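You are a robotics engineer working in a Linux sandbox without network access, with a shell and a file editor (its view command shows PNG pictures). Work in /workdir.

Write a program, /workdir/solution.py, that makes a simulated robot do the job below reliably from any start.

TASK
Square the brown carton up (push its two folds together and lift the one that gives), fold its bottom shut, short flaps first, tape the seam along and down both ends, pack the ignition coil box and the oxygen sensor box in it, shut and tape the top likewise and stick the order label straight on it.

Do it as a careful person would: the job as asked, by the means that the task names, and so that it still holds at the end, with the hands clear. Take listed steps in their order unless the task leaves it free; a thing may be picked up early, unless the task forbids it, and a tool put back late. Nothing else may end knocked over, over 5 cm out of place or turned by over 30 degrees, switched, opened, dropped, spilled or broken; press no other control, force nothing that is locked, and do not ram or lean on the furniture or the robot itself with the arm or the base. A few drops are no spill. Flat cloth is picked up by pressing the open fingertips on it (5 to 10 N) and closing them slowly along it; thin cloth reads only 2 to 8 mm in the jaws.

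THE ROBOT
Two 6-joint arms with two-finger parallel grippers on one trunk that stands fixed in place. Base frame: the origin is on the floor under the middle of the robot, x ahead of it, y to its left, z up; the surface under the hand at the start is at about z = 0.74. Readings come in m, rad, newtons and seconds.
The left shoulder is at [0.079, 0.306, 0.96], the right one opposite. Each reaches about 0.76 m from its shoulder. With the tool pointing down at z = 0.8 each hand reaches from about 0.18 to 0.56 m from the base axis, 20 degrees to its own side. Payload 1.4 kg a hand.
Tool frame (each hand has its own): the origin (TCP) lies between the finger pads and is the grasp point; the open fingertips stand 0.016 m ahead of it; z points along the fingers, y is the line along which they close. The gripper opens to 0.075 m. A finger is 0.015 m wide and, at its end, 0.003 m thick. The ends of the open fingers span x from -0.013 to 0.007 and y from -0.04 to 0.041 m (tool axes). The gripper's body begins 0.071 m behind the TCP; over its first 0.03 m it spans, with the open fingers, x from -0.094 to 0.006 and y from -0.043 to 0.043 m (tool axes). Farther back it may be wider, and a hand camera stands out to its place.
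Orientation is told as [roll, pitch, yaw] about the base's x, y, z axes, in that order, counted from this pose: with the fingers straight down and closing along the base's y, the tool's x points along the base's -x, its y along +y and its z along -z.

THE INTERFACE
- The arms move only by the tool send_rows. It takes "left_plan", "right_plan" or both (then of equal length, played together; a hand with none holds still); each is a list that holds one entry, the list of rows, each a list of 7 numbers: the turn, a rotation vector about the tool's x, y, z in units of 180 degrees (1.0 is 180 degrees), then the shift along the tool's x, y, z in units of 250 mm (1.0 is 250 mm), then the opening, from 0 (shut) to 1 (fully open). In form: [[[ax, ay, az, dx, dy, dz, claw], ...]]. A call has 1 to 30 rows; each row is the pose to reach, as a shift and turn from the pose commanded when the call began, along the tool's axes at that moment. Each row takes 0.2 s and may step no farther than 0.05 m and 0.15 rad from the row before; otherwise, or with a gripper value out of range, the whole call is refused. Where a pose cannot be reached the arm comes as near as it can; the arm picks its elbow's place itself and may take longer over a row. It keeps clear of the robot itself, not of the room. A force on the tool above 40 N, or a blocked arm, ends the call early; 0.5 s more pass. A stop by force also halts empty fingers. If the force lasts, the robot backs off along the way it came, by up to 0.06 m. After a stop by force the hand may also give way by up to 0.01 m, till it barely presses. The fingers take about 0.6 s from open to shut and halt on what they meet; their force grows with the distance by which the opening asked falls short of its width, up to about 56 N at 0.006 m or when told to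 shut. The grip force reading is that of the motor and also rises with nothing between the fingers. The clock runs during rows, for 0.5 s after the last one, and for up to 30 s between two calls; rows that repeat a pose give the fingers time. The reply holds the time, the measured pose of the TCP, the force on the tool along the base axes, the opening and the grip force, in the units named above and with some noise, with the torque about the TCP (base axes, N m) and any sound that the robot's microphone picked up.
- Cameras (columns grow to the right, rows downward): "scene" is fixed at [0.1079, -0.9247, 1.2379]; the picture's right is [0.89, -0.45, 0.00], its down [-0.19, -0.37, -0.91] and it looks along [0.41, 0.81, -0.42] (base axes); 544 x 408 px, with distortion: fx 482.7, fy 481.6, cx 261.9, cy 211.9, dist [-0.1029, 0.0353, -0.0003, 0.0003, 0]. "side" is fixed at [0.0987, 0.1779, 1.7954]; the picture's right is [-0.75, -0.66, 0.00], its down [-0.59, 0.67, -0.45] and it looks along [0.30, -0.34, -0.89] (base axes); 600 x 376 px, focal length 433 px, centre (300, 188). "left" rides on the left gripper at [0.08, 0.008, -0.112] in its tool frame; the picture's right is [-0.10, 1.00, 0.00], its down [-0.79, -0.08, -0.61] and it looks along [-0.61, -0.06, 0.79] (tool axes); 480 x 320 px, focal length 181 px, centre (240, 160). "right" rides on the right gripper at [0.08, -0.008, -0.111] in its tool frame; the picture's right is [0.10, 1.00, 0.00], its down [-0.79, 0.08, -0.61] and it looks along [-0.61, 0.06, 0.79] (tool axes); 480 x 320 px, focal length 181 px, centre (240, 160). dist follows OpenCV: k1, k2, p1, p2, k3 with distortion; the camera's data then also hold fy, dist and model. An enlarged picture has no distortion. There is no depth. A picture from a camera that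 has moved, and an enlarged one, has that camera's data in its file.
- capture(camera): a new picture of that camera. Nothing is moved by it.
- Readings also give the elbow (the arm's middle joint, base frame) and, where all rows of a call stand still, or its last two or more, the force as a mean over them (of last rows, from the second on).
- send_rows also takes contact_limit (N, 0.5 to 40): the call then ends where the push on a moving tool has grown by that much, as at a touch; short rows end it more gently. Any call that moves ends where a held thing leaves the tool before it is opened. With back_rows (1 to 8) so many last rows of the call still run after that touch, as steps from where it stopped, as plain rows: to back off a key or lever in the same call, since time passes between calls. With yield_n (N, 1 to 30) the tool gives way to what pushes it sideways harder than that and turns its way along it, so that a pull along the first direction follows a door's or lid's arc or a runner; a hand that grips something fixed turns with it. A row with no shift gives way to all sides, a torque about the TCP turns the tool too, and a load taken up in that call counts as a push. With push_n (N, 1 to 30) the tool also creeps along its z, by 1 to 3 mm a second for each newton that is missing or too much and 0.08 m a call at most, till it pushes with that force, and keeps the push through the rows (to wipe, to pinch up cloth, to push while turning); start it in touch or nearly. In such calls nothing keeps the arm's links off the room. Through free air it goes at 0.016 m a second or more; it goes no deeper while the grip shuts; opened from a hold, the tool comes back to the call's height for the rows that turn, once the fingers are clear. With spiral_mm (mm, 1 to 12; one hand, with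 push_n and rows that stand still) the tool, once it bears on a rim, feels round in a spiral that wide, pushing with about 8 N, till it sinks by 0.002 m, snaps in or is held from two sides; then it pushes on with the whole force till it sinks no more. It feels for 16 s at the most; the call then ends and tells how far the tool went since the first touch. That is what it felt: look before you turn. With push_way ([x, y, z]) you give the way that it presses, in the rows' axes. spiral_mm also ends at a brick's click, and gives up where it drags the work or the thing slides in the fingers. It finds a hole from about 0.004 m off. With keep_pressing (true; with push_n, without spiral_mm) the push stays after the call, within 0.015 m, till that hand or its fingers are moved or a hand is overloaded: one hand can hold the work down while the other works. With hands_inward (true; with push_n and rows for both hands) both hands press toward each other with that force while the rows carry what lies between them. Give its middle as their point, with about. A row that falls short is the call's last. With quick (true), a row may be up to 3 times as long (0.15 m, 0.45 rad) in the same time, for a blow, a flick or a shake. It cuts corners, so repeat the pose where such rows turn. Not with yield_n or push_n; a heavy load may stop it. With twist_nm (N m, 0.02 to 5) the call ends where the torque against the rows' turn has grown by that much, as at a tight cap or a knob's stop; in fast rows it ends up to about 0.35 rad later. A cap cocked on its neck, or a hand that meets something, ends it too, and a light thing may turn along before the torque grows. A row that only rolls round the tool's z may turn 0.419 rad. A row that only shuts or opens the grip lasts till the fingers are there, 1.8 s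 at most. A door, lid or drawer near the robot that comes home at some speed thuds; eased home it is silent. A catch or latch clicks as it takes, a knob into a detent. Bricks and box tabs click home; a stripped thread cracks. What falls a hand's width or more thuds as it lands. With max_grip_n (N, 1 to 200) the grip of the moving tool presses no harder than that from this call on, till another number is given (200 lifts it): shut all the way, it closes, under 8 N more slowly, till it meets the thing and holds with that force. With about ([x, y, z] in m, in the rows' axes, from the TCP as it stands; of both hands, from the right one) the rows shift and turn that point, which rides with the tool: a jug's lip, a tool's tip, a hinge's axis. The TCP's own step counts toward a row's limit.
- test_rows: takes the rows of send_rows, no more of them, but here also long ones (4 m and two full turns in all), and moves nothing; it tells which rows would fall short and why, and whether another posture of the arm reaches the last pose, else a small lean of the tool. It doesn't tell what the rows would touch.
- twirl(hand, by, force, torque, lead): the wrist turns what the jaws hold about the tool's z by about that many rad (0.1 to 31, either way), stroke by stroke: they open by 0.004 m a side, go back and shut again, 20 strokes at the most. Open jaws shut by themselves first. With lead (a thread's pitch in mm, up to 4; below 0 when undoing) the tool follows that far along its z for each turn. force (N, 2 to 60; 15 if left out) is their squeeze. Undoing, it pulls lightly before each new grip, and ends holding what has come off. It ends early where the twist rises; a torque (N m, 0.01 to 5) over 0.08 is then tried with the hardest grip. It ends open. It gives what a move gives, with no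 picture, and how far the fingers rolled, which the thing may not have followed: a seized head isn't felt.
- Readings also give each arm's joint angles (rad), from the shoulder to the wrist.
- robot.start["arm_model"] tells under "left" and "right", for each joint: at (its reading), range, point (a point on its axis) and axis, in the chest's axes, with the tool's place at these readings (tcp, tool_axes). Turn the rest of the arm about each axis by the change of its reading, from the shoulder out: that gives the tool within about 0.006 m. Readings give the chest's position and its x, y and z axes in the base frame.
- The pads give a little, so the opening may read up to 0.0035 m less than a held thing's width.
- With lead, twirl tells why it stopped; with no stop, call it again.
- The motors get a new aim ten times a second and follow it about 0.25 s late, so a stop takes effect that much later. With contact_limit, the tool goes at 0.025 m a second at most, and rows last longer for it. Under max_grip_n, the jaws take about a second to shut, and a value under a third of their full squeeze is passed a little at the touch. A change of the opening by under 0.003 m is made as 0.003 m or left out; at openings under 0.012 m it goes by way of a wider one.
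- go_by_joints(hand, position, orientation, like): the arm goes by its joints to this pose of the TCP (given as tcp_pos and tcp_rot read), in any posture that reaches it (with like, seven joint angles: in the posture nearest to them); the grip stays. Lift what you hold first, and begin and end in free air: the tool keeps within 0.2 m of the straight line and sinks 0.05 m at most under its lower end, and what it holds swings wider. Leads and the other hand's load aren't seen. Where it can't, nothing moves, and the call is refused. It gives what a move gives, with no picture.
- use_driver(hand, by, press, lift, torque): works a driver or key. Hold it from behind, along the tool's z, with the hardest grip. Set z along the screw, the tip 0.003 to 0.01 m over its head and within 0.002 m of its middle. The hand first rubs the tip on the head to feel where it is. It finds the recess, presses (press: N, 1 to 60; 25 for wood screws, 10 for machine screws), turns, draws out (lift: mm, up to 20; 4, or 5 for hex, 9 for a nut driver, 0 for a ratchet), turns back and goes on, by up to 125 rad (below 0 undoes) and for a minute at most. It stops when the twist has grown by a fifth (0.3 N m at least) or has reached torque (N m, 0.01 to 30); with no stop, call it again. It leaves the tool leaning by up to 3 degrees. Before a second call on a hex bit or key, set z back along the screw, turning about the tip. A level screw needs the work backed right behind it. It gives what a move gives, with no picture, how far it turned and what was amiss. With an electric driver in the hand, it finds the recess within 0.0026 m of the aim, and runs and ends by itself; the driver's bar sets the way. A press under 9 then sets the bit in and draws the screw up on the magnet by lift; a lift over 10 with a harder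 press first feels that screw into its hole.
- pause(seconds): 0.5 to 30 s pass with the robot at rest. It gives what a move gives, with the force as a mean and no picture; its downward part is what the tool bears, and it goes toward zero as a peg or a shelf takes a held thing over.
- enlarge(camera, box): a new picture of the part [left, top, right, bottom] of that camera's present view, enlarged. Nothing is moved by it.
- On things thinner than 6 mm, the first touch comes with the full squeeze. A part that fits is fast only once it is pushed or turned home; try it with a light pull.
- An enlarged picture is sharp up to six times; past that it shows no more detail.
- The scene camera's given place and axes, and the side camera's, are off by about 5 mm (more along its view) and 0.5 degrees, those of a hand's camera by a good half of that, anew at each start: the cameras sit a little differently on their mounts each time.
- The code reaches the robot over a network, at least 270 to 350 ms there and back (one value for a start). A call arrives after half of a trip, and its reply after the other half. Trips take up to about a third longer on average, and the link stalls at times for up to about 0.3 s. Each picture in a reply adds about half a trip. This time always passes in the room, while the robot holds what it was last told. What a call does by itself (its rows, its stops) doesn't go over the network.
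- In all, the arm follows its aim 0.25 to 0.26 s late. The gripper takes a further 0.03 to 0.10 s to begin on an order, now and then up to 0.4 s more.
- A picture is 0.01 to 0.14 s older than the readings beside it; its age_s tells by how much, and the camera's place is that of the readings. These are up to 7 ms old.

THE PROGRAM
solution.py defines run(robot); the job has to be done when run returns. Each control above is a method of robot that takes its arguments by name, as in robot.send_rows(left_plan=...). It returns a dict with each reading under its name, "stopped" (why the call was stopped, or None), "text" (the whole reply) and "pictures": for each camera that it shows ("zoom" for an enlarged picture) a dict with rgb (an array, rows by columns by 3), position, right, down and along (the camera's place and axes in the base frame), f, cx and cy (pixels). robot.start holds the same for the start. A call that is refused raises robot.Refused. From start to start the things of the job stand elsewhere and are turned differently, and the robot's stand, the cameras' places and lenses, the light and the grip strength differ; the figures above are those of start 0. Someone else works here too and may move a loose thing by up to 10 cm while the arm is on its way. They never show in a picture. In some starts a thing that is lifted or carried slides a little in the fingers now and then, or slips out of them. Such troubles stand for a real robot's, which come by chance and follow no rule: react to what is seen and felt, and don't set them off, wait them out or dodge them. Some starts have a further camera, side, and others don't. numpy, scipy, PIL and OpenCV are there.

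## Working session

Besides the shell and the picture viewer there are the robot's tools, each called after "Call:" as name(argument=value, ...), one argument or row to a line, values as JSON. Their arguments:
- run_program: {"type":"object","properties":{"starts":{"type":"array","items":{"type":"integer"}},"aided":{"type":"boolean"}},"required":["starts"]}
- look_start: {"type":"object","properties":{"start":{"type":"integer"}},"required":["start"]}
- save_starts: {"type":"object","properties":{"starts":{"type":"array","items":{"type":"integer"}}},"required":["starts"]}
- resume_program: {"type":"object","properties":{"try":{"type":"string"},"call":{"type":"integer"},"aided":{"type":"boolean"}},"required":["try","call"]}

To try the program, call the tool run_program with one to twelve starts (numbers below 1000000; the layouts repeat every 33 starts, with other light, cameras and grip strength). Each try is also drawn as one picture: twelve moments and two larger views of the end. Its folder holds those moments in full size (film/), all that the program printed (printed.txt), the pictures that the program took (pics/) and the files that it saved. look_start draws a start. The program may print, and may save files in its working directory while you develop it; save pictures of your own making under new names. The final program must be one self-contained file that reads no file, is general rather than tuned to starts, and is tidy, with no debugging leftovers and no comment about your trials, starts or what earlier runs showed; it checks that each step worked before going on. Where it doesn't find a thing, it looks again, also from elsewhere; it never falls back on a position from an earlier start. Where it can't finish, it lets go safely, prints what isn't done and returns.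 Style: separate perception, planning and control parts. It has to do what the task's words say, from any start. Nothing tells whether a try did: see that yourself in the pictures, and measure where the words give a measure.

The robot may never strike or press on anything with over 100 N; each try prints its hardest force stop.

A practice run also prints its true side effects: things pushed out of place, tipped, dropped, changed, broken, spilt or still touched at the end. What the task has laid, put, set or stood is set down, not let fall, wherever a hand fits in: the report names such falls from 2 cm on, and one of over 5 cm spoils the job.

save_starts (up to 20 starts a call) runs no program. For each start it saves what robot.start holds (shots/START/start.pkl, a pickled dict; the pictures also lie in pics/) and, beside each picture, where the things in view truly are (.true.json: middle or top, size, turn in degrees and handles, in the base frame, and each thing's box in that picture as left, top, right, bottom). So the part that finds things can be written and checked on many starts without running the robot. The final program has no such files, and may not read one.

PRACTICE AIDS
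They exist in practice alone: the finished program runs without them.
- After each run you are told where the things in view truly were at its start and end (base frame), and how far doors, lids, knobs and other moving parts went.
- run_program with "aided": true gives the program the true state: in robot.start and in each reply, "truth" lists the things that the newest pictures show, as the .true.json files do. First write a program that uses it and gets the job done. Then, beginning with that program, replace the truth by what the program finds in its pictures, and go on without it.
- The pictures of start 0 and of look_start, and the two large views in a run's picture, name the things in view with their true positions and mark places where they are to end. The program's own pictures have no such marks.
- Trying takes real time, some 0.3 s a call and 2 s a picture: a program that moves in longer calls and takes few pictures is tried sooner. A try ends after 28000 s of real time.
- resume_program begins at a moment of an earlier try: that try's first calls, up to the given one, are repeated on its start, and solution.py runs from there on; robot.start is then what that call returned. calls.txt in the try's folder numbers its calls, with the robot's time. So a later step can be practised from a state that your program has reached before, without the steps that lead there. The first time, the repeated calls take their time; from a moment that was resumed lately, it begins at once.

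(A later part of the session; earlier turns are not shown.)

Call:
run_program(
  starts=[165,167,169,171,173,176,182,188],
  aided=true,
)

```text
start 165: the program ran to its end; ended at 762 s after 377 calls; force stops 0; side effects: none; picture: runs/072_start165/film.png
truly, at the start (base frame, m): ignition coil box middle [0.303, 0.005, 0.762], turned -84.0 degrees; brown carton inside top [0.355, -0.275, 0.818], turned -51.0 degrees; oxygen sensor box middle [0.483, 0.004, 0.76], turned -116.0 degrees; order label middle [0.647, 0.011, 0.815], turned -74.0 degrees; brown carton left bottom flap middle [0.305, -0.277, 0.748], turned to 0.0 degrees (shut 90.0, open 0.0); brown carton front bottom flap middle [0.321, -0.303, 0.742], turned to 0.0 degrees (shut 90.0, open 0.0); brown carton left wall middle [0.371, -0.224, 0.748], turned to 2.0 degrees (shut 90.0, open 0.0); brown carton left top flap middle [0.437, -0.171, 0.748], turned to 0.0 degrees (shut 90.0, open 0.0); brown carton front top flap middle [0.459, -0.191, 0.742], turned to 0.0 degrees (shut 90.0, open 0.0); brown carton back bottom flap middle [0.415, -0.42, 0.751], turned to 0.0 degrees (shut 90.0, open 0.0); brown carton back wall middle [0.484, -0.364, 0.751], turned to 178.0 degrees (shut 90.0, open 0.0); brown carton right bottom flap middle [0.437, -0.441, 0.744], turned to -0.0 degrees (shut 90.0, open 0.0); brown carton right wall middle [0.503, -0.387, 0.744], turned to 2.0 degrees (shut 90.0, open 0.0); brown carton back top flap middle [0.553, -0.308, 0.751], turned to 0.0 degrees (shut 90.0, open 0.0); scrap tray middle [0.605, 0.637, 0.755], turned -89.0 degrees
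truly, at the end (base frame, m): ignition coil box middle [0.349, 0.141, 0.762], turned -15.0 degrees; brown carton inside top [0.394, -0.102, 0.818], turned -126.0 degrees; oxygen sensor box middle [0.509, 0.122, 0.76], turned 180.0 degrees; order label middle [0.647, 0.011, 0.815], turned -74.0 degrees; red tape gun middle [0.437, -0.617, 0.769], turned 24.0 degrees; brown carton right top flap middle [0.393, -0.324, 0.744], turned to -0.1 degrees (shut 90.0, open 0.0); brown carton back top flap middle [0.414, -0.302, 0.751], turned to 0.5 degrees (shut 90.0, open 0.0); brown carton right wall middle [0.324, -0.274, 0.744], turned to 2.0 degrees (shut 90.0, open 0.0); brown carton left bottom flap middle [0.379, -0.054, 0.748], turned to 0.3 degrees (shut 90.0, open 0.0); brown carton front bottom flap middle [0.358, -0.076, 0.742], turned to 0.1 degrees (shut 90.0, open 0.0); brown carton back wall middle [0.342, -0.25, 0.751], turned to 178.0 degrees (shut 90.0, open 0.0); brown carton left wall middle [0.448, -0.104, 0.748], turned to 2.0 degrees (shut 90.0, open 0.0)
truly, parts that move: brown carton left bottom flap turns from 90 (shut) to 0 (open) degrees: 0 at the start, 0 to 0.3 on the way, 0.3 at the end; brown carton front bottom flap turns from 90 (shut) to 0 (open) degrees: 0 at the start, 0 to 0.1 on the way, 0.1 at the end; brown carton left wall turns from 90 (shut) to 0 (open) degrees: 2 at the start, 2 to 2 on the way, 2 at the end; brown carton left top flap turns from 90 (shut) to 0 (open) degrees: 0 at the start, -1 to 0.4 on the way, -0.8 at the end; brown carton front top flap turns from 90 (shut) to 0 (open) degrees: 0 at the start, 0 to 1.1 on the way, 0.9 at the end; brown carton back bottom flap turns from 90 (shut) to 0 (open) degrees: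 0 at the start, 0 to 0.5 on the way, 0.1 at the end; brown carton back wall turns from 90 (shut) to 0 (open) degrees: 178 at the start, 178 to 178 on the way, 178 at the end; brown carton right bottom flap turns from 90 (shut) to 0 (open) degrees: -0 at the start, -0.1 to 0.3 on the way, 0.3 at the end

start 167: the program ran to its end; ended at 693 s after 364 calls; force stops 0; side effects: none; picture: runs/072_start167/film.png
truly, at the start (base frame, m): brown carton middle [0.528, -0.242, 0.742], turned -128.0 degrees; ignition coil box middle [0.455, 0.0, 0.762], turned -40.0 degrees; brown carton inside top [0.493, -0.214, 0.818], turned -128.0 degrees; oxygen sensor box middle [0.501, 0.156, 0.76], turned 51.0 degrees; order label middle [0.686, 0.059, 0.815], turned -113.0 degrees; brown carton back bottom flap middle [0.365, -0.304, 0.751], turned to 0.0 degrees (shut 90.0, open 0.0); brown carton front bottom flap middle [0.459, -0.187, 0.742], turned to 0.0 degrees (shut 90.0, open 0.0); brown carton back wall middle [0.435, -0.36, 0.751], turned to 178.0 degrees (shut 90.0, open 0.0); brown carton left bottom flap middle [0.48, -0.166, 0.748], turned to 0.0 degrees (shut 90.0, open 0.0); brown carton left wall middle [0.547, -0.218, 0.748], turned to 2.0 degrees (shut 90.0, open 0.0); brown carton back top flap middle [0.505, -0.415, 0.751], turned to 0.0 degrees (shut 90.0, open 0.0); brown carton front top flap middle [0.598, -0.297, 0.742], turned to 0.0 degrees (shut 90.0, open 0.0); brown carton left top flap middle [0.613, -0.271, 0.748], turned to 0.0 degrees (shut 90.0, open 0.0)
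truly, at the end (base frame, m): brown carton middle [0.448, -0.182, 0.742], turned -103.0 degrees; ignition coil box middle [0.39, 0.174, 0.762], turned -90.0 degrees; brown carton inside top [0.404, -0.172, 0.818], turned -103.0 degrees; oxygen sensor box middle [0.501, 0.156, 0.76], turned 51.0 degrees; order label middle [0.686, 0.059, 0.815], turned -113.0 degrees; brown carton back bottom flap middle [0.327, -0.308, 0.751], turned to 0.3 degrees (shut 90.0, open 0.0); brown carton back wall middle [0.414, -0.328, 0.751], turned to 178.0 degrees (shut 90.0, open 0.0); brown carton left bottom flap middle [0.372, -0.133, 0.748], turned to 0.3 degrees (shut 90.0, open 0.0); brown carton back top flap middle [0.5, -0.348, 0.751], turned to 0.5 degrees (shut 90.0, open 0.0); brown carton front bottom flap middle [0.361, -0.162, 0.742], turned to 0.0 degrees (shut 90.0, open 0.0); brown carton left wall middle [0.454, -0.152, 0.748], turned to 2.0 degrees (shut 90.0, open 0.0); brown carton left top flap middle [0.537, -0.171, 0.748], turned to -0.1 degrees (shut 90.0, open 0.0); brown carton front top flap middle [0.534, -0.202, 0.742], turned to 0.5 degrees (shut 90.0, open 0.0)
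truly, parts that move: brown carton back bottom flap turns from 90 (shut) to 0 (open) degrees: 0 at the start, 0 to 0.3 on the way, 0.3 at the end; brown carton front bottom flap turns from 90 (shut) to 0 (open) degrees: 0 at the start, -0.1 to 0 on the way, 0 at the end; brown carton back wall turns from 90 (shut) to 0 (open) degrees: 178 at the start, 178 to 178 on the way, 178 at the end; brown carton left bottom flap turns from 90 (shut) to 0 (open) degrees: 0 at the start, 0 to 0.4 on the way, 0.3 at the end; brown carton left wall turns from 90 (shut) to 0 (open) degrees: 2 at the start, 2 to 2 on the way, 2 at the end; brown carton back top flap turns from 90 (shut) to 0 (open) degrees: 0 at the start, 0 to 0.5 on the way, 0.5 at the end; brown carton front top flap turns from 90 (shut) to 0 (open) degrees: 0 at the start, 0 to 0.5 on the way, 0.5 at the end; brown carton left top flap turns from 90 (shut) to 0 (open) degrees: 0 at the start, -0.1 to 0.2 on the way, -0.1 at the end

start 169: the program ran to its end; ended at 1159 s after 526 calls; force stops 0; side effects: none; picture: runs/072_start169/film.png
truly, at the start (base frame, m): brown carton middle [0.407, 0.028, 0.742], turned -101.0 degrees; ignition coil box middle [0.364, 0.204, 0.762], turned -164.0 degrees; brown carton inside top [0.363, 0.036, 0.818], turned -101.0 degrees; oxygen sensor box middle [0.566, 0.155, 0.76], turned 10.0 degrees; order label middle [0.607, 0.27, 0.815], turned -64.0 degrees; brown carton back bottom flap middle [0.291, -0.102, 0.751], turned to 0.0 degrees (shut 90.0, open 0.0); brown carton right bottom flap middle [0.289, -0.132, 0.744], turned to -0.0 degrees (shut 90.0, open 0.0); brown carton front bottom flap middle [0.32, 0.045, 0.742], turned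 to 0.0 degrees (shut 90.0, open 0.0); brown carton left bottom flap middle [0.33, 0.074, 0.748], turned to 0.0 degrees (shut 90.0, open 0.0); brown carton back wall middle [0.378, -0.119, 0.751], turned to 178.0 degrees (shut 90.0, open 0.0); brown carton right wall middle [0.372, -0.149, 0.744], turned to 2.0 degrees (shut 90.0, open 0.0); brown carton left wall middle [0.413, 0.057, 0.748], turned to 2.0 degrees (shut 90.0, open 0.0); brown carton back top flap middle [0.465, -0.136, 0.751], turned to 0.0 degrees (shut 90.0, open 0.0); brown carton right top flap middle [0.456, -0.165, 0.744], turned to -0.0 degrees (shut 90.0, open 0.0); brown carton front top flap middle [0.494, 0.011, 0.742], turned to 0.0 degrees (shut 90.0, open 0.0); brown carton left top flap middle [0.496, 0.041, 0.748], turned to 0.0 degrees (shut 90.0, open 0.0)
truly, at the end (base frame, m): ignition coil box middle [0.364, 0.204, 0.762], turned -164.0 degrees; brown carton inside top [0.372, -0.108, 0.819], turned -91.0 degrees; oxygen sensor box middle [0.566, 0.155, 0.76], turned 10.0 degrees; order label middle [0.607, 0.27, 0.815], turned -64.0 degrees; brown carton left bottom flap middle [0.332, -0.078, 0.748], turned to -0.0 degrees (shut 90.0, open 0.0); brown carton left wall middle [0.416, -0.078, 0.748], turned to 2.0 degrees (shut 90.0, open 0.0); brown carton front bottom flap middle [0.327, -0.108, 0.742], turned to -0.0 degrees (shut 90.0, open 0.0); brown carton right wall middle [0.415, -0.289, 0.744], turned to 2.0 degrees (shut 90.0, open 0.0); brown carton right bottom flap middle [0.33, -0.288, 0.744], turned to 0.1 degrees (shut 90.0, open 0.0); brown carton left top flap middle [0.501, -0.079, 0.749], turned to -1.0 degrees (shut 90.0, open 0.0); brown carton back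 wall middle [0.415, -0.258, 0.751], turned to 178.0 degrees (shut 90.0, open 0.0); brown carton back bottom flap middle [0.326, -0.258, 0.751], turned to 0.3 degrees (shut 90.0, open 0.0); brown carton front top flap middle [0.505, -0.109, 0.742], turned to 0.3 degrees (shut 90.0, open 0.0); brown carton right top flap middle [0.5, -0.289, 0.744], turned to -0.1 degrees (shut 90.0, open 0.0); brown carton back top flap middle [0.504, -0.259, 0.751], turned to 0.5 degrees (shut 90.0, open 0.0)
truly, parts that move: brown carton back bottom flap turns from 90 (shut) to 0 (open) degrees: 0 at the start, 0 to 0.3 on the way, 0.3 at the end; brown carton right bottom flap turns from 90 (shut) to 0 (open) degrees: -0 at the start, -0 to 0.2 on the way, 0.1 at the end; brown carton front bottom flap turns from 90 (shut) to 0 (open) degrees: 0 at the start, 0 to 0.2 on the way, -0 at the end; brown carton left bottom flap turns from 90 (shut) to 0 (open) degrees: 0 at the start, -0.3 to 0 on the way, -0 at the end; brown carton back wall turns from 90 (shut) to 0 (open) degrees: 178 at the start, 178 to 178 on the way, 178 at the end; brown carton right wall turns from 90 (shut) to 0 (open) degrees: 2 at the start, 2 to 2 on the way, 2 at the end; brown carton left wall turns from 90 (shut) to 0 (open) degrees: 2 at the start, 2 to 2 on the way, 2 at the end; brown carton back top flap turns from 90 (shut) to 0 (open) degrees: 0 at the start, -0.1 to 0.5 on the way, 0.5 at the end

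start 171: the program ran to its end; ended at 539 s after 296 calls; force stops 0; side effects: none; picture: runs/072_start171/film.png
truly, at the start (base frame, m): brown carton middle [0.459, 0.011, 0.742], turned -81.0 degrees; ignition coil box middle [0.447, 0.216, 0.762], turned 29.0 degrees; brown carton inside top [0.415, 0.004, 0.818], turned -81.0 degrees; oxygen sensor box middle [0.653, 0.096, 0.76], turned -155.0 degrees; order label middle [0.618, 0.226, 0.815], turned -94.0 degrees; brown carton front bottom flap middle [0.371, -0.003, 0.742], turned to 0.0 degrees (shut 90.0, open 0.0); brown carton left bottom flap middle [0.37, 0.027, 0.748], turned to 0.0 degrees (shut 90.0, open 0.0); brown carton back bottom flap middle [0.395, -0.151, 0.751], turned to 0.0 degrees (shut 90.0, open 0.0); brown carton right bottom flap middle [0.404, -0.181, 0.744], turned to -0.0 degrees (shut 90.0, open 0.0); brown carton left wall middle [0.454, 0.04, 0.748], turned to 2.0 degrees (shut 90.0, open 0.0); brown carton back wall middle [0.483, -0.137, 0.751], turned to 178.0 degrees (shut 90.0, open 0.0); brown carton right wall middle [0.487, -0.167, 0.744], turned to 2.0 degrees (shut 90.0, open 0.0); brown carton left top flap middle [0.538, 0.054, 0.748], turned to 0.0 degrees (shut 90.0, open 0.0); brown carton front top flap middle [0.546, 0.025, 0.742], turned to 0.0 degrees (shut 90.0, open 0.0); brown carton back top flap middle [0.57, -0.123, 0.751], turned to 0.0 degrees (shut 90.0, open 0.0); brown carton right top flap middle [0.571, -0.153, 0.744], turned to -0.0 degrees (shut 90.0, open 0.0)
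truly, at the end (base frame, m): ignition coil box middle [0.447, 0.216, 0.762], turned 29.0 degrees; brown carton inside top [0.379, -0.123, 0.819], turned -91.0 degrees; oxygen sensor box middle [0.653, 0.096, 0.76], turned -155.0 degrees; order label middle [0.618, 0.226, 0.815], turned -94.0 degrees; brown carton left bottom flap middle [0.339, -0.092, 0.748], turned to 0.0 degrees (shut 90.0, open 0.0); brown carton left wall middle [0.424, -0.094, 0.748], turned to 2.0 degrees (shut 90.0, open 0.0); brown carton front bottom flap middle [0.335, -0.122, 0.742], turned to 0.2 degrees (shut 90.0, open 0.0); brown carton right bottom flap middle [0.334, -0.302, 0.745], turned to 0.1 degrees (shut 90.0, open 0.0); brown carton right wall middle [0.419, -0.304, 0.745], turned to 2.0 degrees (shut 90.0, open 0.0); brown carton back bottom flap middle [0.331, -0.272, 0.751], turned to 0.1 degrees (shut 90.0, open 0.0); brown carton back wall middle [0.42, -0.274, 0.751], turned to 178.0 degrees (shut 90.0, open 0.0); brown carton left top flap middle [0.509, -0.095, 0.748], turned to 0.4 degrees (shut 90.0, open 0.0); brown carton right top flap middle [0.504, -0.306, 0.744], turned to -0.3 degrees (shut 90.0, open 0.0); brown carton back top flap middle [0.509, -0.276, 0.751], turned to 0.7 degrees (shut 90.0, open 0.0); brown carton front top flap middle [0.512, -0.126, 0.742], turned to 0.0 degrees (shut 90.0, open 0.0); red tape gun middle [0.591, -0.186, 0.776], turned -171.0 degrees
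truly, parts that move: brown carton front bottom flap turns from 90 (shut) to 0 (open) degrees: 0 at the start, 0 to 0.2 on the way, 0.2 at the end; brown carton left bottom flap turns from 90 (shut) to 0 (open) degrees: 0 at the start, 0 to 0 on the way, 0 at the end; brown carton back bottom flap turns from 90 (shut) to 0 (open) degrees: 0 at the start, 0 to 0.1 on the way, 0.1 at the end; brown carton right bottom flap turns from 90 (shut) to 0 (open) degrees: -0 at the start, -0 to 0.2 on the way, 0.1 at the end; brown carton left wall turns from 90 (shut) to 0 (open) degrees: 2 at the start, 2 to 2 on the way, 2 at the end; brown carton back wall turns from 90 (shut) to 0 (open) degrees: 178 at the start, 178 to 178 on the way, 178 at the end; brown carton right wall turns from 90 (shut) to 0 (open) degrees: 2 at the start, 2 to 2 on the way, 2 at the end; brown carton left top flap turns from 90 (shut) to 0 (open) degrees: 0 at the start, 0 to 0.4 on the way, 0.4 at the end

start 173: the program ran to its end; ended at 353 s after 208 calls; force stops 0; side effects: none; picture: runs/072_start173/film.png
truly, at the start (base frame, m): brown carton middle [0.452, -0.275, 0.742], turned -105.0 degrees; ignition coil box middle [0.394, 0.082, 0.762], turned 89.0 degrees; brown carton inside top [0.408, -0.263, 0.818], turned -105.0 degrees; oxygen sensor box middle [0.476, -0.075, 0.76], turned 127.0 degrees; order label middle [0.621, 0.02, 0.815], turned -131.0 degrees; brown carton front bottom flap middle [0.366, -0.252, 0.742], turned to 0.0 degrees (shut 90.0, open 0.0); brown carton left bottom flap middle [0.377, -0.224, 0.748], turned to 0.0 degrees (shut 90.0, open 0.0); brown carton back bottom flap middle [0.327, -0.397, 0.751], turned to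 0.0 degrees (shut 90.0, open 0.0); brown carton left wall middle [0.459, -0.246, 0.748], turned to 2.0 degrees (shut 90.0, open 0.0); brown carton right bottom flap middle [0.323, -0.427, 0.744], turned to -0.0 degrees (shut 90.0, open 0.0); brown carton back wall middle [0.413, -0.42, 0.751], turned to 178.0 degrees (shut 90.0, open 0.0); brown carton right wall middle [0.405, -0.449, 0.744], turned to 2.0 degrees (shut 90.0, open 0.0); brown carton left top flap middle [0.541, -0.267, 0.748], turned to 0.0 degrees (shut 90.0, open 0.0); brown carton front top flap middle [0.537, -0.298, 0.742], turned to 0.0 degrees (shut 90.0, open 0.0); brown carton back top flap middle [0.499, -0.442, 0.751], turned to 0.0 degrees (shut 90.0, open 0.0); brown carton right top flap middle [0.488, -0.471, 0.744], turned to -0.0 degrees (shut 90.0, open 0.0)
truly, at the end (base frame, m): brown carton middle [0.416, -0.126, 0.742], turned -88.0 degrees; ignition coil box middle [0.416, 0.14, 0.762], turned 165.0 degrees; brown carton inside top [0.371, -0.128, 0.818], turned -88.0 degrees; oxygen sensor box middle [0.557, 0.155, 0.76], turned 135.0 degrees; order label middle [0.621, 0.02, 0.815], turned -131.0 degrees; brown carton right bottom flap middle [0.337, -0.309, 0.745], turned to 0.4 degrees (shut 90.0, open 0.0); brown carton right wall middle [0.422, -0.306, 0.744], turned to 2.0 degrees (shut 90.0, open 0.0); brown carton back bottom flap middle [0.332, -0.279, 0.751], turned to -0.1 degrees (shut 90.0, open 0.0); brown carton left bottom flap middle [0.33, -0.099, 0.748], turned to 0.3 degrees (shut 90.0, open 0.0); brown carton back wall middle [0.421, -0.276, 0.751], turned to 178.0 degrees (shut 90.0, open 0.0); brown carton left wall middle [0.415, -0.096, 0.748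], turned to 2.0 degrees (shut 90.0, open 0.0); brown carton right top flap middle [0.507, -0.303, 0.744], turned to -0.1 degrees (shut 90.0, open 0.0); brown carton front bottom flap middle [0.327, -0.13, 0.742], turned to 0.0 degrees (shut 90.0, open 0.0); brown carton back top flap middle [0.51, -0.273, 0.751], turned to 0.5 degrees (shut 90.0, open 0.0); brown carton left top flap middle [0.499, -0.093, 0.748], turned to 0.1 degrees (shut 90.0, open 0.0); brown carton front top flap middle [0.504, -0.123, 0.742], turned to 0.2 degrees (shut 90.0, open 0.0)
truly, parts that move: brown carton front bottom flap turns from 90 (shut) to 0 (open) degrees: 0 at the start, 0 to 0 on the way, 0 at the end; brown carton left bottom flap turns from 90 (shut) to 0 (open) degrees: 0 at the start, 0 to 0.4 on the way, 0.3 at the end; brown carton back bottom flap turns from 90 (shut) to 0 (open) degrees: 0 at the start, -0.1 to 0 on the way, -0.1 at the end; brown carton left wall turns from 90 (shut) to 0 (open) degrees: 2 at the start, 2 to 2 on the way, 2 at the end; brown carton right bottom flap turns from 90 (shut) to 0 (open) degrees: -0 at the start, -0 to 0.4 on the way, 0.4 at the end; brown carton back wall turns from 90 (shut) to 0 (open) degrees: 178 at the start, 178 to 178 on the way, 178 at the end; brown carton right wall turns from 90 (shut) to 0 (open) degrees: 2 at the start, 2 to 2 on the way, 2 at the end; brown carton left top flap turns from 90 (shut) to 0 (open) degrees: 0 at the start, 0 to 0.1 on the way, 0.1 at the end

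start 176: the program ran to its end; ended at 299 s after 178 calls; force stops 0; side effects: none; picture: runs/072_start176/film.png
truly, at the start (base frame, m): brown carton middle [0.355, -0.04, 0.742], turned -67.0 degrees; ignition coil box middle [0.275, 0.216, 0.762], turned -95.0 degrees; brown carton inside top [0.314, -0.057, 0.818], turned -67.0 degrees; oxygen sensor box middle [0.367, 0.208, 0.76], turned -94.0 degrees; order label middle [0.49, 0.258, 0.815], turned -81.0 degrees; brown carton left bottom flap middle [0.265, -0.045, 0.748], turned to 0.0 degrees (shut 90.0, open 0.0); brown carton front bottom flap middle [0.273, -0.074, 0.742], turned to 0.0 degrees (shut 90.0, open 0.0); brown carton left wall middle [0.344, -0.012, 0.748], turned to 2.0 degrees (shut 90.0, open 0.0); brown carton back bottom flap middle [0.331, -0.213, 0.751], turned to 0.0 degrees (shut 90.0, open 0.0); brown carton back wall middle [0.413, -0.179, 0.751], turned to 178.0 degrees (shut 90.0, open 0.0); brown carton right bottom flap middle [0.346, -0.239, 0.744], turned to -0.0 degrees (shut 90.0, open 0.0); brown carton left top flap middle [0.422, 0.02, 0.748], turned to 0.0 degrees (shut 90.0, open 0.0); brown carton front top flap middle [0.438, -0.006, 0.742], turned to 0.0 degrees (shut 90.0, open 0.0); brown carton right wall middle [0.424, -0.207, 0.744], turned to 2.0 degrees (shut 90.0, open 0.0); brown carton back top flap middle [0.495, -0.145, 0.751], turned to 0.0 degrees (shut 90.0, open 0.0); brown carton right top flap middle [0.503, -0.174, 0.744], turned to -0.0 degrees (shut 90.0, open 0.0)
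truly, at the end (base frame, m): ignition coil box middle [0.275, 0.216, 0.762], turned -95.0 degrees; brown carton inside top [0.377, -0.119, 0.818], turned -93.0 degrees; oxygen sensor box middle [0.367, 0.208, 0.76], turned -94.0 degrees; order label middle [0.49, 0.258, 0.815], turned -81.0 degrees; brown carton left bottom flap middle [0.338, -0.087, 0.748], turned to 0.1 degrees (shut 90.0, open 0.0); brown carton right wall middle [0.412, -0.301, 0.744], turned to 2.0 degrees (shut 90.0, open 0.0); brown carton right bottom flap middle [0.327, -0.297, 0.744], turned to 0.2 degrees (shut 90.0, open 0.0); brown carton left wall middle [0.423, -0.091, 0.748], turned to 2.0 degrees (shut 90.0, open 0.0); brown carton front bottom flap middle [0.333, -0.117, 0.742], turned to 0.0 degrees (shut 90.0, open 0.0); brown carton back wall middle [0.414, -0.271, 0.751], turned to 178.0 degrees (shut 90.0, open 0.0); brown carton back bottom flap middle [0.325, -0.266, 0.751], turned to 0.2 degrees (shut 90.0, open 0.0); brown carton right top flap middle [0.497, -0.306, 0.744], turned to -0.1 degrees (shut 90.0, open 0.0); brown carton back top flap middle [0.502, -0.276, 0.751], turned to 0.5 degrees (shut 90.0, open 0.0); brown carton left top flap middle [0.508, -0.096, 0.749], turned to -0.4 degrees (shut 90.0, open 0.0); red tape gun middle [0.625, -0.37, 0.769], turned 115.0 degrees; brown carton front top flap middle [0.51, -0.126, 0.742], turned to 0.4 degrees (shut 90.0, open 0.0)
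truly, parts that move: brown carton left bottom flap turns from 90 (shut) to 0 (open) degrees: 0 at the start, 0 to 0.1 on the way, 0.1 at the end; brown carton front bottom flap turns from 90 (shut) to 0 (open) degrees: 0 at the start, 0 to 0 on the way, 0 at the end; brown carton left wall turns from 90 (shut) to 0 (open) degrees: 2 at the start, 2 to 2 on the way, 2 at the end; brown carton back bottom flap turns from 90 (shut) to 0 (open) degrees: 0 at the start, 0 to 0.5 on the way, 0.2 at the end; brown carton back wall turns from 90 (shut) to 0 (open) degrees: 178 at the start, 178 to 178 on the way, 178 at the end; brown carton right bottom flap turns from 90 (shut) to 0 (open) degrees: -0 at the start, -0 to 0.2 on the way, 0.2 at the end; brown carton left top flap turns from 90 (shut) to 0 (open) degrees: 0 at the start, -0.4 to 0.4 on the way, -0.4 at the end; brown carton front top flap turns from 90 (shut) to 0 (open) degrees: 0 at the start, -0.1 to 0.4 on the way, 0.4 at the end

start 182: the program ran to its end; ended at 508 s after 284 calls; force stops 0; side effects: none; picture: runs/072_start182/film.png
truly, at the start (base frame, m): brown carton middle [0.494, -0.172, 0.742], turned -70.0 degrees; ignition coil box middle [0.502, 0.119, 0.762], turned -113.0 degrees; brown carton inside top [0.452, -0.187, 0.818], turned -70.0 degrees; oxygen sensor box middle [0.668, -0.002, 0.76], turned -137.0 degrees; order label middle [0.657, 0.19, 0.815], turned -111.0 degrees; brown carton left bottom flap middle [0.404, -0.173, 0.748], turned to 0.0 degrees (shut 90.0, open 0.0); brown carton front bottom flap middle [0.411, -0.202, 0.742], turned to 0.0 degrees (shut 90.0, open 0.0); brown carton left wall middle [0.484, -0.143, 0.748], turned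 to 2.0 degrees (shut 90.0, open 0.0); brown carton back bottom flap middle [0.462, -0.343, 0.751], turned to 0.0 degrees (shut 90.0, open 0.0); brown carton right bottom flap middle [0.476, -0.37, 0.744], turned to -0.0 degrees (shut 90.0, open 0.0); brown carton back wall middle [0.546, -0.313, 0.751], turned to 178.0 degrees (shut 90.0, open 0.0); brown carton left top flap middle [0.564, -0.114, 0.748], turned to 0.0 degrees (shut 90.0, open 0.0); brown carton front top flap middle [0.578, -0.141, 0.742], turned to 0.0 degrees (shut 90.0, open 0.0); brown carton right wall middle [0.556, -0.341, 0.744], turned to 2.0 degrees (shut 90.0, open 0.0); brown carton back top flap middle [0.629, -0.282, 0.751], turned to 0.0 degrees (shut 90.0, open 0.0); brown carton right top flap middle [0.636, -0.312, 0.744], turned to -0.0 degrees (shut 90.0, open 0.0)
truly, at the end (base frame, m): brown carton middle [0.437, -0.13, 0.742], turned -88.0 degrees; ignition coil box middle [0.484, 0.14, 0.762], turned -165.0 degrees; brown carton inside top [0.393, -0.131, 0.818], turned -88.0 degrees; oxygen sensor box middle [0.668, -0.002, 0.76], turned -137.0 degrees; order label middle [0.657, 0.19, 0.815], turned -111.0 degrees; brown carton left bottom flap middle [0.351, -0.102, 0.748], turned to 0.0 degrees (shut 90.0, open 0.0); brown carton left wall middle [0.436, -0.099, 0.748], turned to 2.0 degrees (shut 90.0, open 0.0); brown carton front bottom flap middle [0.348, -0.132, 0.742], turned to 0.0 degrees (shut 90.0, open 0.0); brown carton right bottom flap middle [0.357, -0.312, 0.744], turned to -0.1 degrees (shut 90.0, open 0.0); brown carton back bottom flap middle [0.353, -0.282, 0.751], turned to 0.5 degrees (shut 90.0, open 0.0); brown carton left top flap middle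 [0.521, -0.097, 0.748], turned to 0.4 degrees (shut 90.0, open 0.0); brown carton right wall middle [0.442, -0.31, 0.744], turned to 2.0 degrees (shut 90.0, open 0.0); brown carton back wall middle [0.441, -0.279, 0.751], turned to 178.0 degrees (shut 90.0, open 0.0); brown carton front top flap middle [0.526, -0.127, 0.742], turned to -0.0 degrees (shut 90.0, open 0.0); brown carton right top flap middle [0.527, -0.307, 0.744], turned to -0.0 degrees (shut 90.0, open 0.0); brown carton back top flap middle [0.53, -0.277, 0.751], turned to 0.0 degrees (shut 90.0, open 0.0)
truly, parts that move: brown carton left bottom flap turns from 90 (shut) to 0 (open) degrees: 0 at the start, 0 to 0 on the way, 0 at the end; brown carton front bottom flap turns from 90 (shut) to 0 (open) degrees: 0 at the start, 0 to 0 on the way, 0 at the end; brown carton left wall turns from 90 (shut) to 0 (open) degrees: 2 at the start, 2 to 2 on the way, 2 at the end; brown carton back bottom flap turns from 90 (shut) to 0 (open) degrees: 0 at the start, 0 to 0.5 on the way, 0.5 at the end; brown carton right bottom flap turns from 90 (shut) to 0 (open) degrees: -0 at the start, -0.1 to -0 on the way, -0.1 at the end; brown carton back wall turns from 90 (shut) to 0 (open) degrees: 178 at the start, 178 to 178 on the way, 178 at the end; brown carton left top flap turns from 90 (shut) to 0 (open) degrees: 0 at the start, 0 to 0.4 on the way, 0.4 at the end; brown carton front top flap turns from 90 (shut) to 0 (open) degrees: 0 at the start, 0 to 0 on the way, -0 at the end

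start 188: the program ran to its end; ended at 525 s after 282 calls; force stops 0; side effects: none; picture: runs/072_start188/film.png
truly, at the start (base frame, m): ignition coil box middle [0.486, 0.028, 0.762], turned -32.0 degrees; brown carton inside top [0.523, -0.158, 0.818], turned -124.0 degrees; oxygen sensor box middle [0.451, 0.253, 0.76], turned 20.0 degrees; order label middle [0.637, 0.138, 0.815], turned -76.0 degrees; brown carton back bottom flap middle [0.402, -0.258, 0.751], turned to 0.0 degrees (shut 90.0, open 0.0); brown carton front bottom flap middle [0.486, -0.133, 0.742], turned to 0.0 degrees (shut 90.0, open 0.0); brown carton left bottom flap middle [0.506, -0.111, 0.748], turned to 0.0 degrees (shut 90.0, open 0.0); brown carton back wall middle [0.475, -0.307, 0.751], turned to 178.0 degrees (shut 90.0, open 0.0); brown carton left wall middle [0.576, -0.158, 0.748], turned to 2.0 degrees (shut 90.0, open 0.0); brown carton back top flap middle [0.549, -0.357, 0.751], turned to 0.0 degrees (shut 90.0, open 0.0); brown carton front top flap middle [0.633, -0.233, 0.742], turned to 0.0 degrees (shut 90.0, open 0.0); brown carton left top flap middle [0.647, -0.206, 0.748], turned to 0.0 degrees (shut 90.0, open 0.0)
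truly, at the end (base frame, m): brown carton middle [0.439, -0.119, 0.742], turned -89.0 degrees; ignition coil box middle [0.454, 0.142, 0.762], turned -15.0 degrees; brown carton inside top [0.395, -0.12, 0.818], turned -89.0 degrees; oxygen sensor box middle [0.451, 0.253, 0.76], turned 20.0 degrees; order label middle [0.637, 0.138, 0.815], turned -76.0 degrees; brown carton left bottom flap middle [0.354, -0.091, 0.748], turned to 0.3 degrees (shut 90.0, open 0.0); brown carton right wall middle [0.443, -0.299, 0.744], turned to 2.0 degrees (shut 90.0, open 0.0); brown carton back bottom flap middle [0.353, -0.271, 0.751], turned to 0.1 degrees (shut 90.0, open 0.0); brown carton back wall middle [0.442, -0.269, 0.751], turned to 178.0 degrees (shut 90.0, open 0.0); brown carton left wall middle [0.439, -0.089, 0.748], turned to 2.0 degrees (shut 90.0, open 0.0); brown carton front bottom flap middle [0.351, -0.121, 0.742], turned to 0.0 degrees (shut 90.0, open 0.0); brown carton back top flap middle [0.531, -0.268, 0.751], turned to 0.4 degrees (shut 90.0, open 0.0); brown carton left top flap middle [0.524, -0.088, 0.748], turned to 0.0 degrees (shut 90.0, open 0.0); brown carton front top flap middle [0.528, -0.118, 0.742], turned to 0.0 degrees (shut 90.0, open 0.0); red tape gun middle [0.69, -0.476, 0.769], turned 128.0 degrees
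truly, parts that move: brown carton back bottom flap turns from 90 (shut) to 0 (open) degrees: 0 at the start, 0 to 0.1 on the way, 0.1 at the end; brown carton front bottom flap turns from 90 (shut) to 0 (open) degrees: 0 at the start, 0 to 0 on the way, 0 at the end; brown carton left bottom flap turns from 90 (shut) to 0 (open) degrees: 0 at the start, 0 to 0.4 on the way, 0.3 at the end; brown carton back wall turns from 90 (shut) to 0 (open) degrees: 178 at the start, 178 to 178 on the way, 178 at the end; brown carton left wall turns from 90 (shut) to 0 (open) degrees: 2 at the start, 2 to 2 on the way, 2 at the end; brown carton back top flap turns from 90 (shut) to 0 (open) degrees: 0 at the start, 0 to 0.5 on the way, 0.4 at the end; brown carton front top flap turns from 90 (shut) to 0 (open) degrees: 0 at the start, 0 to 0 on the way, 0 at the end; brown carton left top flap turns from 90 (shut) to 0 (open) degrees: 0 at the start, 0 to 0 on the way, 0 at the end
```

```bash
cd /workdir && grep "DROP\|FALLEN\|RESULT\|PRINT\|FAILED\|TEST" runs/072_*/log.txt | cut -c1-260
```

```text
runs/072_start165/log.txt:TEST FLIP
runs/072_start165/log.txt:   FALLEN GUN [453 -570 767] -29.0 176 [379 -510 761] 0.0
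runs/072_start165/log.txt:   RESULT True GUN [413 -635 769] 24.0 0 [335 -689 769] 0.0
runs/072_start165/log.txt:DROP at row 12 of 16
runs/072_start165/log.txt:PRINT test test drop
runs/072_start165/log.txt:   FALLEN GUN [582 -479 789] 148.0 90 [661 -529 772] 0.0
runs/072_start165/log.txt:   RESULT True GUN [413 -617 769] 24.0 0 [335 -671 769] 0.0
runs/072_start165/log.txt:DROP at row 12 of 16
runs/072_start165/log.txt:PRINT test test drop
runs/072_start165/log.txt:   FALLEN GUN [638 -470 769] 120.0 0 [700 -542 769] 0.0
runs/072_start165/log.txt:PRINT Trying to ready: something holds the right hand back [('ready', 2441), ('right_gun', 1941), ('carry', 1857), ('put', 1841)]
runs/072_start165/log.txt:PRINT Trying to withdraw: stopped in row 18 (right hand): the held thing left the tool; the commanded pose is now the measured one [('let_go', 1769), ('put', 1840), ('travel', 1699), ('travel', 1646)]
runs/072_start165/log.txt:   RESULT True GUN [437 -617 769] 24.0 0 [358 -670 769] 0.0
runs/072_start167/log.txt:TEST FLIP
runs/072_start167/log.txt:   FALLEN GUN [462 -581 767] -30.0 176 [390 -520 761] 0.0
runs/072_start167/log.txt:   RESULT True GUN [400 -664 769] 24.0 0 [322 -719 769] 0.0
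runs/072_start167/log.txt:DROP at row 13 of 16
runs/072_start167/log.txt:PRINT test test drop
runs/072_start167/log.txt:   FALLEN GUN [594 -408 771] 97.0 3 [622 -498 769] 0.0
runs/072_start167/log.txt:   RESULT True GUN [413 -631 769] 45.0 0 [358 -709 769] 0.0
runs/072_start167/log.txt:DROP at row 14 of 29
runs/072_start167/log.txt:PRINT test test drop
runs/072_start167/log.txt:   FALLEN GUN [659 -352 769] 118.0 0 [718 -427 769] 0.0
runs/072_start167/log.txt:PRINT Trying to ready: the tape gun is hemmed in [('ready', 2442), ('park_gun', 1915), ('carry', 1859), ('draw_near', 1896)]
runs/072_start167/log.txt:PRINT Trying to ready: the tape gun is hemmed in [('ready', 2442), ('park_gun', 1915), ('carry', 1859), ('draw_near', 1896)]
runs/072_start167/log.txt:PRINT Trying to ready: the tape gun is hemmed in [('ready', 2442), ('park_gun', 1915), ('carry', 1859), ('draw_near', 1896)]
runs/072_start167/log.txt:PRINT Trying to ready: the tape gun is hemmed in [('ready', 2442), ('park_gun', 1915), ('carry', 1859), ('draw_near', 1896)]
runs/072_start167/log.txt:PRINT Trying to ready: the tape gun is hemmed in [('ready', 2442), ('park_gun', 1915), ('carry', 1859), ('draw_near', 1896)]
runs/072_start167/log.txt:PRINT Trying to ready: the tape gun is hemmed in [('ready', 2442), ('park_gun', 1915), ('carry', 1859), ('draw_near', 1896)]
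runs/072_start167/log.txt:PRINT Trying to ready: the tape gun is hemmed in [('ready', 2442), ('park_gun', 1915), ('carry', 1859), ('draw_near', 1896)]
runs/072_start167/log.txt:   RESULT False GUN [659 -352 769] 118.0 0 [718 -427 769] 2.2999999999999545
runs/072_start169/log.txt:TEST FLIP
runs/072_start169/log.txt:   FALLEN GUN [448 -539 767] -38.0 175 [385 -468 761] 0.0
runs/072_start169/log.txt:   RESULT True GUN [437 -616 769] 24.0 0 [359 -670 769] 0.0
runs/072_start169/log.txt:DROP at row 10 of 16
runs/072_start169/log.txt:PRINT test test drop
runs/072_start169/log.txt:   FALLEN GUN [546 -491 769] 81.0 0 [549 -586 769] 0.0
runs/072_start169/log.txt:   RESULT True GUN [440 -621 769] 35.0 0 [373 -689 769] 0.0
runs/072_start169/log.txt:DROP at row 28 of 30
runs/072_start169/log.txt:PRINT test test drop
runs/072_start169/log.txt:   FALLEN GUN [744 -308 793] 85.0 56 [747 -402 777] 0.0
runs/072_start169/log.txt:PRINT Trying to ready: the tape gun has moved [('ready', 2442), ('park_gun', 1915), ('carry', 1859), ('draw_near', 1897)]
runs/072_start169/log.txt:PRINT Trying to ready: the tape gun does not lie on its plate [('ready', 2441), ('right_gun', 1942)]
runs/072_start169/log.txt:PRINT Trying to ready: the tape gun has moved [('ready', 2442), ('park_gun', 1915), ('carry', 1859), ('draw_near', 1897)]
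runs/072_start169/log.txt:PRINT Trying to ready: the tape gun does not lie on its plate [('ready', 2441), ('right_gun', 1942)]
runs/072_start169/log.txt:PRINT Trying to ready: the tape gun has moved [('ready', 2442), ('park_gun', 1915), ('carry', 1859), ('draw_near', 1897)]
runs/072_start169/log.txt:PRINT Trying to ready: the tape gun has moved [('ready', 2442), ('park_gun', 1915), ('carry', 1859), ('draw_near', 1897)]
runs/072_start169/log.txt:PRINT Trying to ready: the tape gun has moved [('ready', 2441), ('right_gun', 1939), ('topple_gun', 1922), ('slide', 1877)]
runs/072_start169/log.txt:   RESULT False GUN [747 -307 793] 86.0 54 [752 -400 777] 18.699999999999818
runs/072_start171/log.txt:TEST FLIP
runs/072_start171/log.txt:   FALLEN GUN [439 -617 827] -16.0 90 [392 -603 908] 0.0
runs/072_start171/log.txt:   RESULT True GUN [391 -672 769] 25.0 0 [313 -727 769] 0.0
runs/072_start171/log.txt:DROP at row 8 of 16
runs/072_start171/log.txt:PRINT test test drop
runs/072_start171/log.txt:   FALLEN GUN [538 -574 769] 81.0 0 [540 -669 769] 0.0
runs/072_start171/log.txt:   RESULT True GUN [434 -619 769] 34.0 0 [366 -686 769] 0.0
runs/072_start171/log.txt:DROP at row 18 of 30
runs/072_start171/log.txt:PRINT test test drop
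runs/072_start171/log.txt:   FALLEN GUN [593 -238 798] -166.0 92 [683 -216 775] 0.0
runs/072_start171/log.txt:PRINT Trying to ready: the tape gun is hemmed in [('ready', 2442), ('park_gun', 1915), ('carry', 1859), ('draw_near', 1896)]
runs/072_start171/log.txt:PRINT Trying to ready: the tape gun is hemmed in [('ready', 2442), ('park_gun', 1915), ('carry', 1859), ('draw_near', 1896)]
runs/072_start171/log.txt:PRINT Trying to ready: the tape gun is hemmed in [('ready', 2442), ('park_gun', 1915), ('carry', 1859), ('draw_near', 1896)]
runs/072_start171/log.txt:PRINT Trying to ready: the tape gun is hemmed in [('ready', 2442), ('park_gun', 1915), ('carry', 1859), ('draw_near', 1896)]
runs/072_start171/log.txt:PRINT Trying to ready: the tape gun is hemmed in [('ready', 2442), ('park_gun', 1915), ('carry', 1859), ('draw_near', 1896)]
runs/072_start171/log.txt:PRINT Trying to ready: the tape gun is hemmed in [('ready', 2442), ('park_gun', 1915), ('carry', 1859), ('draw_near', 1896)]
runs/072_start171/log.txt:PRINT Trying to ready: the tape gun is hemmed in [('ready', 2442), ('park_gun', 1915), ('carry', 1859), ('draw_near', 1896)]
runs/072_start171/log.txt:   RESULT False GUN [591 -186 776] -171.0 7 [680 -154 764] 0.0
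runs/072_start173/log.txt:DROP at row 15 of 16
runs/072_start173/log.txt:PRINT test test drop
runs/072_start173/log.txt:   FALLEN GUN [655 -397 769] 116.0 0 [711 -474 769] 0.0
runs/072_start173/log.txt:PRINT Trying to ready: the tape gun is hemmed in [('ready', 2442), ('park_gun', 1915), ('carry', 1859), ('draw_near', 1896)]
runs/072_start173/log.txt:PRINT Trying to ready: the tape gun is hemmed in [('ready', 2442), ('park_gun', 1915), ('carry', 1859), ('draw_near', 1896)]
runs/072_start173/log.txt:PRINT Trying to ready: the tape gun is hemmed in [('ready', 2442), ('park_gun', 1915), ('carry', 1859), ('draw_near', 1896)]
runs/072_start173/log.txt:PRINT Trying to ready: the tape gun is hemmed in [('ready', 2442), ('park_gun', 1915), ('carry', 1859), ('draw_near', 1896)]
runs/072_start173/log.txt:PRINT Trying to ready: the tape gun is hemmed in [('ready', 2442), ('park_gun', 1915), ('carry', 1859), ('draw_near', 1896)]
runs/072_start173/log.txt:PRINT Trying to ready: the tape gun is hemmed in [('ready', 2442), ('park_gun', 1915), ('carry', 1859), ('draw_near', 1896)]
runs/072_start173/log.txt:PRINT Trying to ready: the tape gun is hemmed in [('ready', 2442), ('park_gun', 1915), ('carry', 1859), ('draw_near', 1896)]
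runs/072_start173/log.txt:   RESULT False GUN [655 -397 769] 116.0 0 [711 -474 769] 6.199999999999989
runs/072_start176/log.txt:DROP at row 15 of 16
runs/072_start176/log.txt:PRINT test test drop
runs/072_start176/log.txt:   FALLEN GUN [625 -370 769] 115.0 0 [680 -447 769] 0.0
runs/072_start176/log.txt:PRINT Trying to ready: the tape gun is hemmed in [('ready', 2442), ('park_gun', 1915), ('carry', 1859), ('draw_near', 1896)]
runs/072_start176/log.txt:PRINT Trying to ready: the tape gun is hemmed in [('ready', 2442), ('park_gun', 1915), ('carry', 1859), ('draw_near', 1896)]
runs/072_start176/log.txt:PRINT Trying to ready: the tape gun is hemmed in [('ready', 2442), ('park_gun', 1915), ('carry', 1859), ('draw_near', 1896)]
runs/072_start176/log.txt:PRINT Trying to ready: the tape gun is hemmed in [('ready', 2442), ('park_gun', 1915), ('carry', 1859), ('draw_near', 1896)]
runs/072_start176/log.txt:PRINT Trying to ready: the tape gun is hemmed in [('ready', 2442), ('park_gun', 1915), ('carry', 1859), ('draw_near', 1896)]
runs/072_start176/log.txt:PRINT Trying to ready: the tape gun is hemmed in [('ready', 2442), ('park_gun', 1915), ('carry', 1859), ('draw_near', 1896)]
runs/072_start176/log.txt:PRINT Trying to ready: the tape gun is hemmed in [('ready', 2442), ('park_gun', 1915), ('carry', 1859), ('draw_near', 1896)]
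runs/072_start176/log.txt:   RESULT False GUN [625 -370 769] 115.0 0 [680 -447 769] 0.0
runs/072_start182/log.txt:TEST FLIP
runs/072_start182/log.txt:   FALLEN GUN [443 -617 827] -16.0 90 [395 -604 908] 0.0
runs/072_start182/log.txt:   RESULT True GUN [423 -739 769] 6.0 0 [332 -766 769] 0.0
runs/072_start182/log.txt:DROP at row 8 of 17
runs/072_start182/log.txt:PRINT test test drop
runs/072_start182/log.txt:   FALLEN GUN [571 -622 769] 43.0 0 [515 -699 769] 0.0
runs/072_start182/log.txt:   RESULT True GUN [491 -618 769] 25.0 0 [414 -673 769] 0.0
runs/072_start182/log.txt:DROP at row 10 of 16
runs/072_start182/log.txt:PRINT test test drop
runs/072_start182/log.txt:   FALLEN GUN [632 -479 769] 100.0 0 [666 -568 769] 0.0
runs/072_start182/log.txt:PRINT Trying to ready: the tape gun is hemmed in [('ready', 2442), ('park_gun', 1915), ('carry', 1859), ('draw_near', 1896)]
runs/072_start182/log.txt:PRINT Trying to ready: the tape gun is hemmed in [('ready', 2442), ('park_gun', 1915), ('carry', 1859), ('draw_near', 1896)]
runs/072_start182/log.txt:PRINT Trying to ready: the tape gun is hemmed in [('ready', 2442), ('park_gun', 1915), ('carry', 1859), ('draw_near', 1896)]
runs/072_start182/log.txt:PRINT Trying to ready: the tape gun is hemmed in [('ready', 2442), ('park_gun', 1915), ('carry', 1859), ('draw_near', 1896)]
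runs/072_start182/log.txt:PRINT Trying to ready: the tape gun is hemmed in [('ready', 2442), ('park_gun', 1915), ('carry', 1859), ('draw_near', 1896)]
runs/072_start182/log.txt:PRINT Trying to ready: the tape gun is hemmed in [('ready', 2442), ('park_gun', 1915), ('carry', 1859), ('draw_near', 1896)]
runs/072_start182/log.txt:PRINT Trying to ready: the tape gun is hemmed in [('ready', 2442), ('park_gun', 1915), ('carry', 1859), ('draw_near', 1896)]
runs/072_start182/log.txt:   RESULT False GUN [632 -479 769] 100.0 0 [666 -568 769] 6.5
runs/072_start188/log.txt:TEST FLIP
runs/072_start188/log.txt:   FALLEN GUN [463 -549 767] -25.0 175 [385 -494 760] 0.0
runs/072_start188/log.txt:   RESULT True GUN [433 -654 769] 25.0 0 [355 -710 769] 0.0
runs/072_start188/log.txt:DROP at row 14 of 16
runs/072_start188/log.txt:PRINT test test drop
runs/072_start188/log.txt:   FALLEN GUN [651 -500 789] 124.0 90 [703 -578 772] 0.0
runs/072_start188/log.txt:PRINT Trying to ready: the tape gun is hemmed in [('ready', 2442), ('park_gun', 1915), ('carry', 1859), ('draw_near', 1896)]
runs/072_start188/log.txt:PRINT Trying to ready: the tape gun is hemmed in [('ready', 2442), ('park_gun', 1915), ('carry', 1859), ('draw_near', 1896)]
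runs/072_start188/log.txt:PRINT Trying to ready: the tape gun is hemmed in [('ready', 2442), ('park_gun', 1915), ('carry', 1859), ('draw_near', 1896)]
runs/072_start188/log.txt:PRINT Trying to ready: the tape gun is hemmed in [('ready', 2442), ('park_gun', 1915), ('carry', 1859), ('draw_near', 1896)]
runs/072_start188/log.txt:PRINT Trying to ready: the tape gun is hemmed in [('ready', 2442), ('park_gun', 1915), ('carry', 1859), ('draw_near', 1896)]
runs/072_start188/log.txt:PRINT Trying to ready: the tape gun is hemmed in [('ready', 2442), ('park_gun', 1915), ('carry', 1859), ('draw_near', 1896)]
runs/072_start188/log.txt:PRINT Trying to ready: the tape gun is hemmed in [('ready', 2442), ('park_gun', 1915), ('carry', 1859), ('draw_near', 1896)]
runs/072_start188/log.txt:   RESULT False GUN [690 -476 769] 128.0 0 [762 -539 769] 0.0
```

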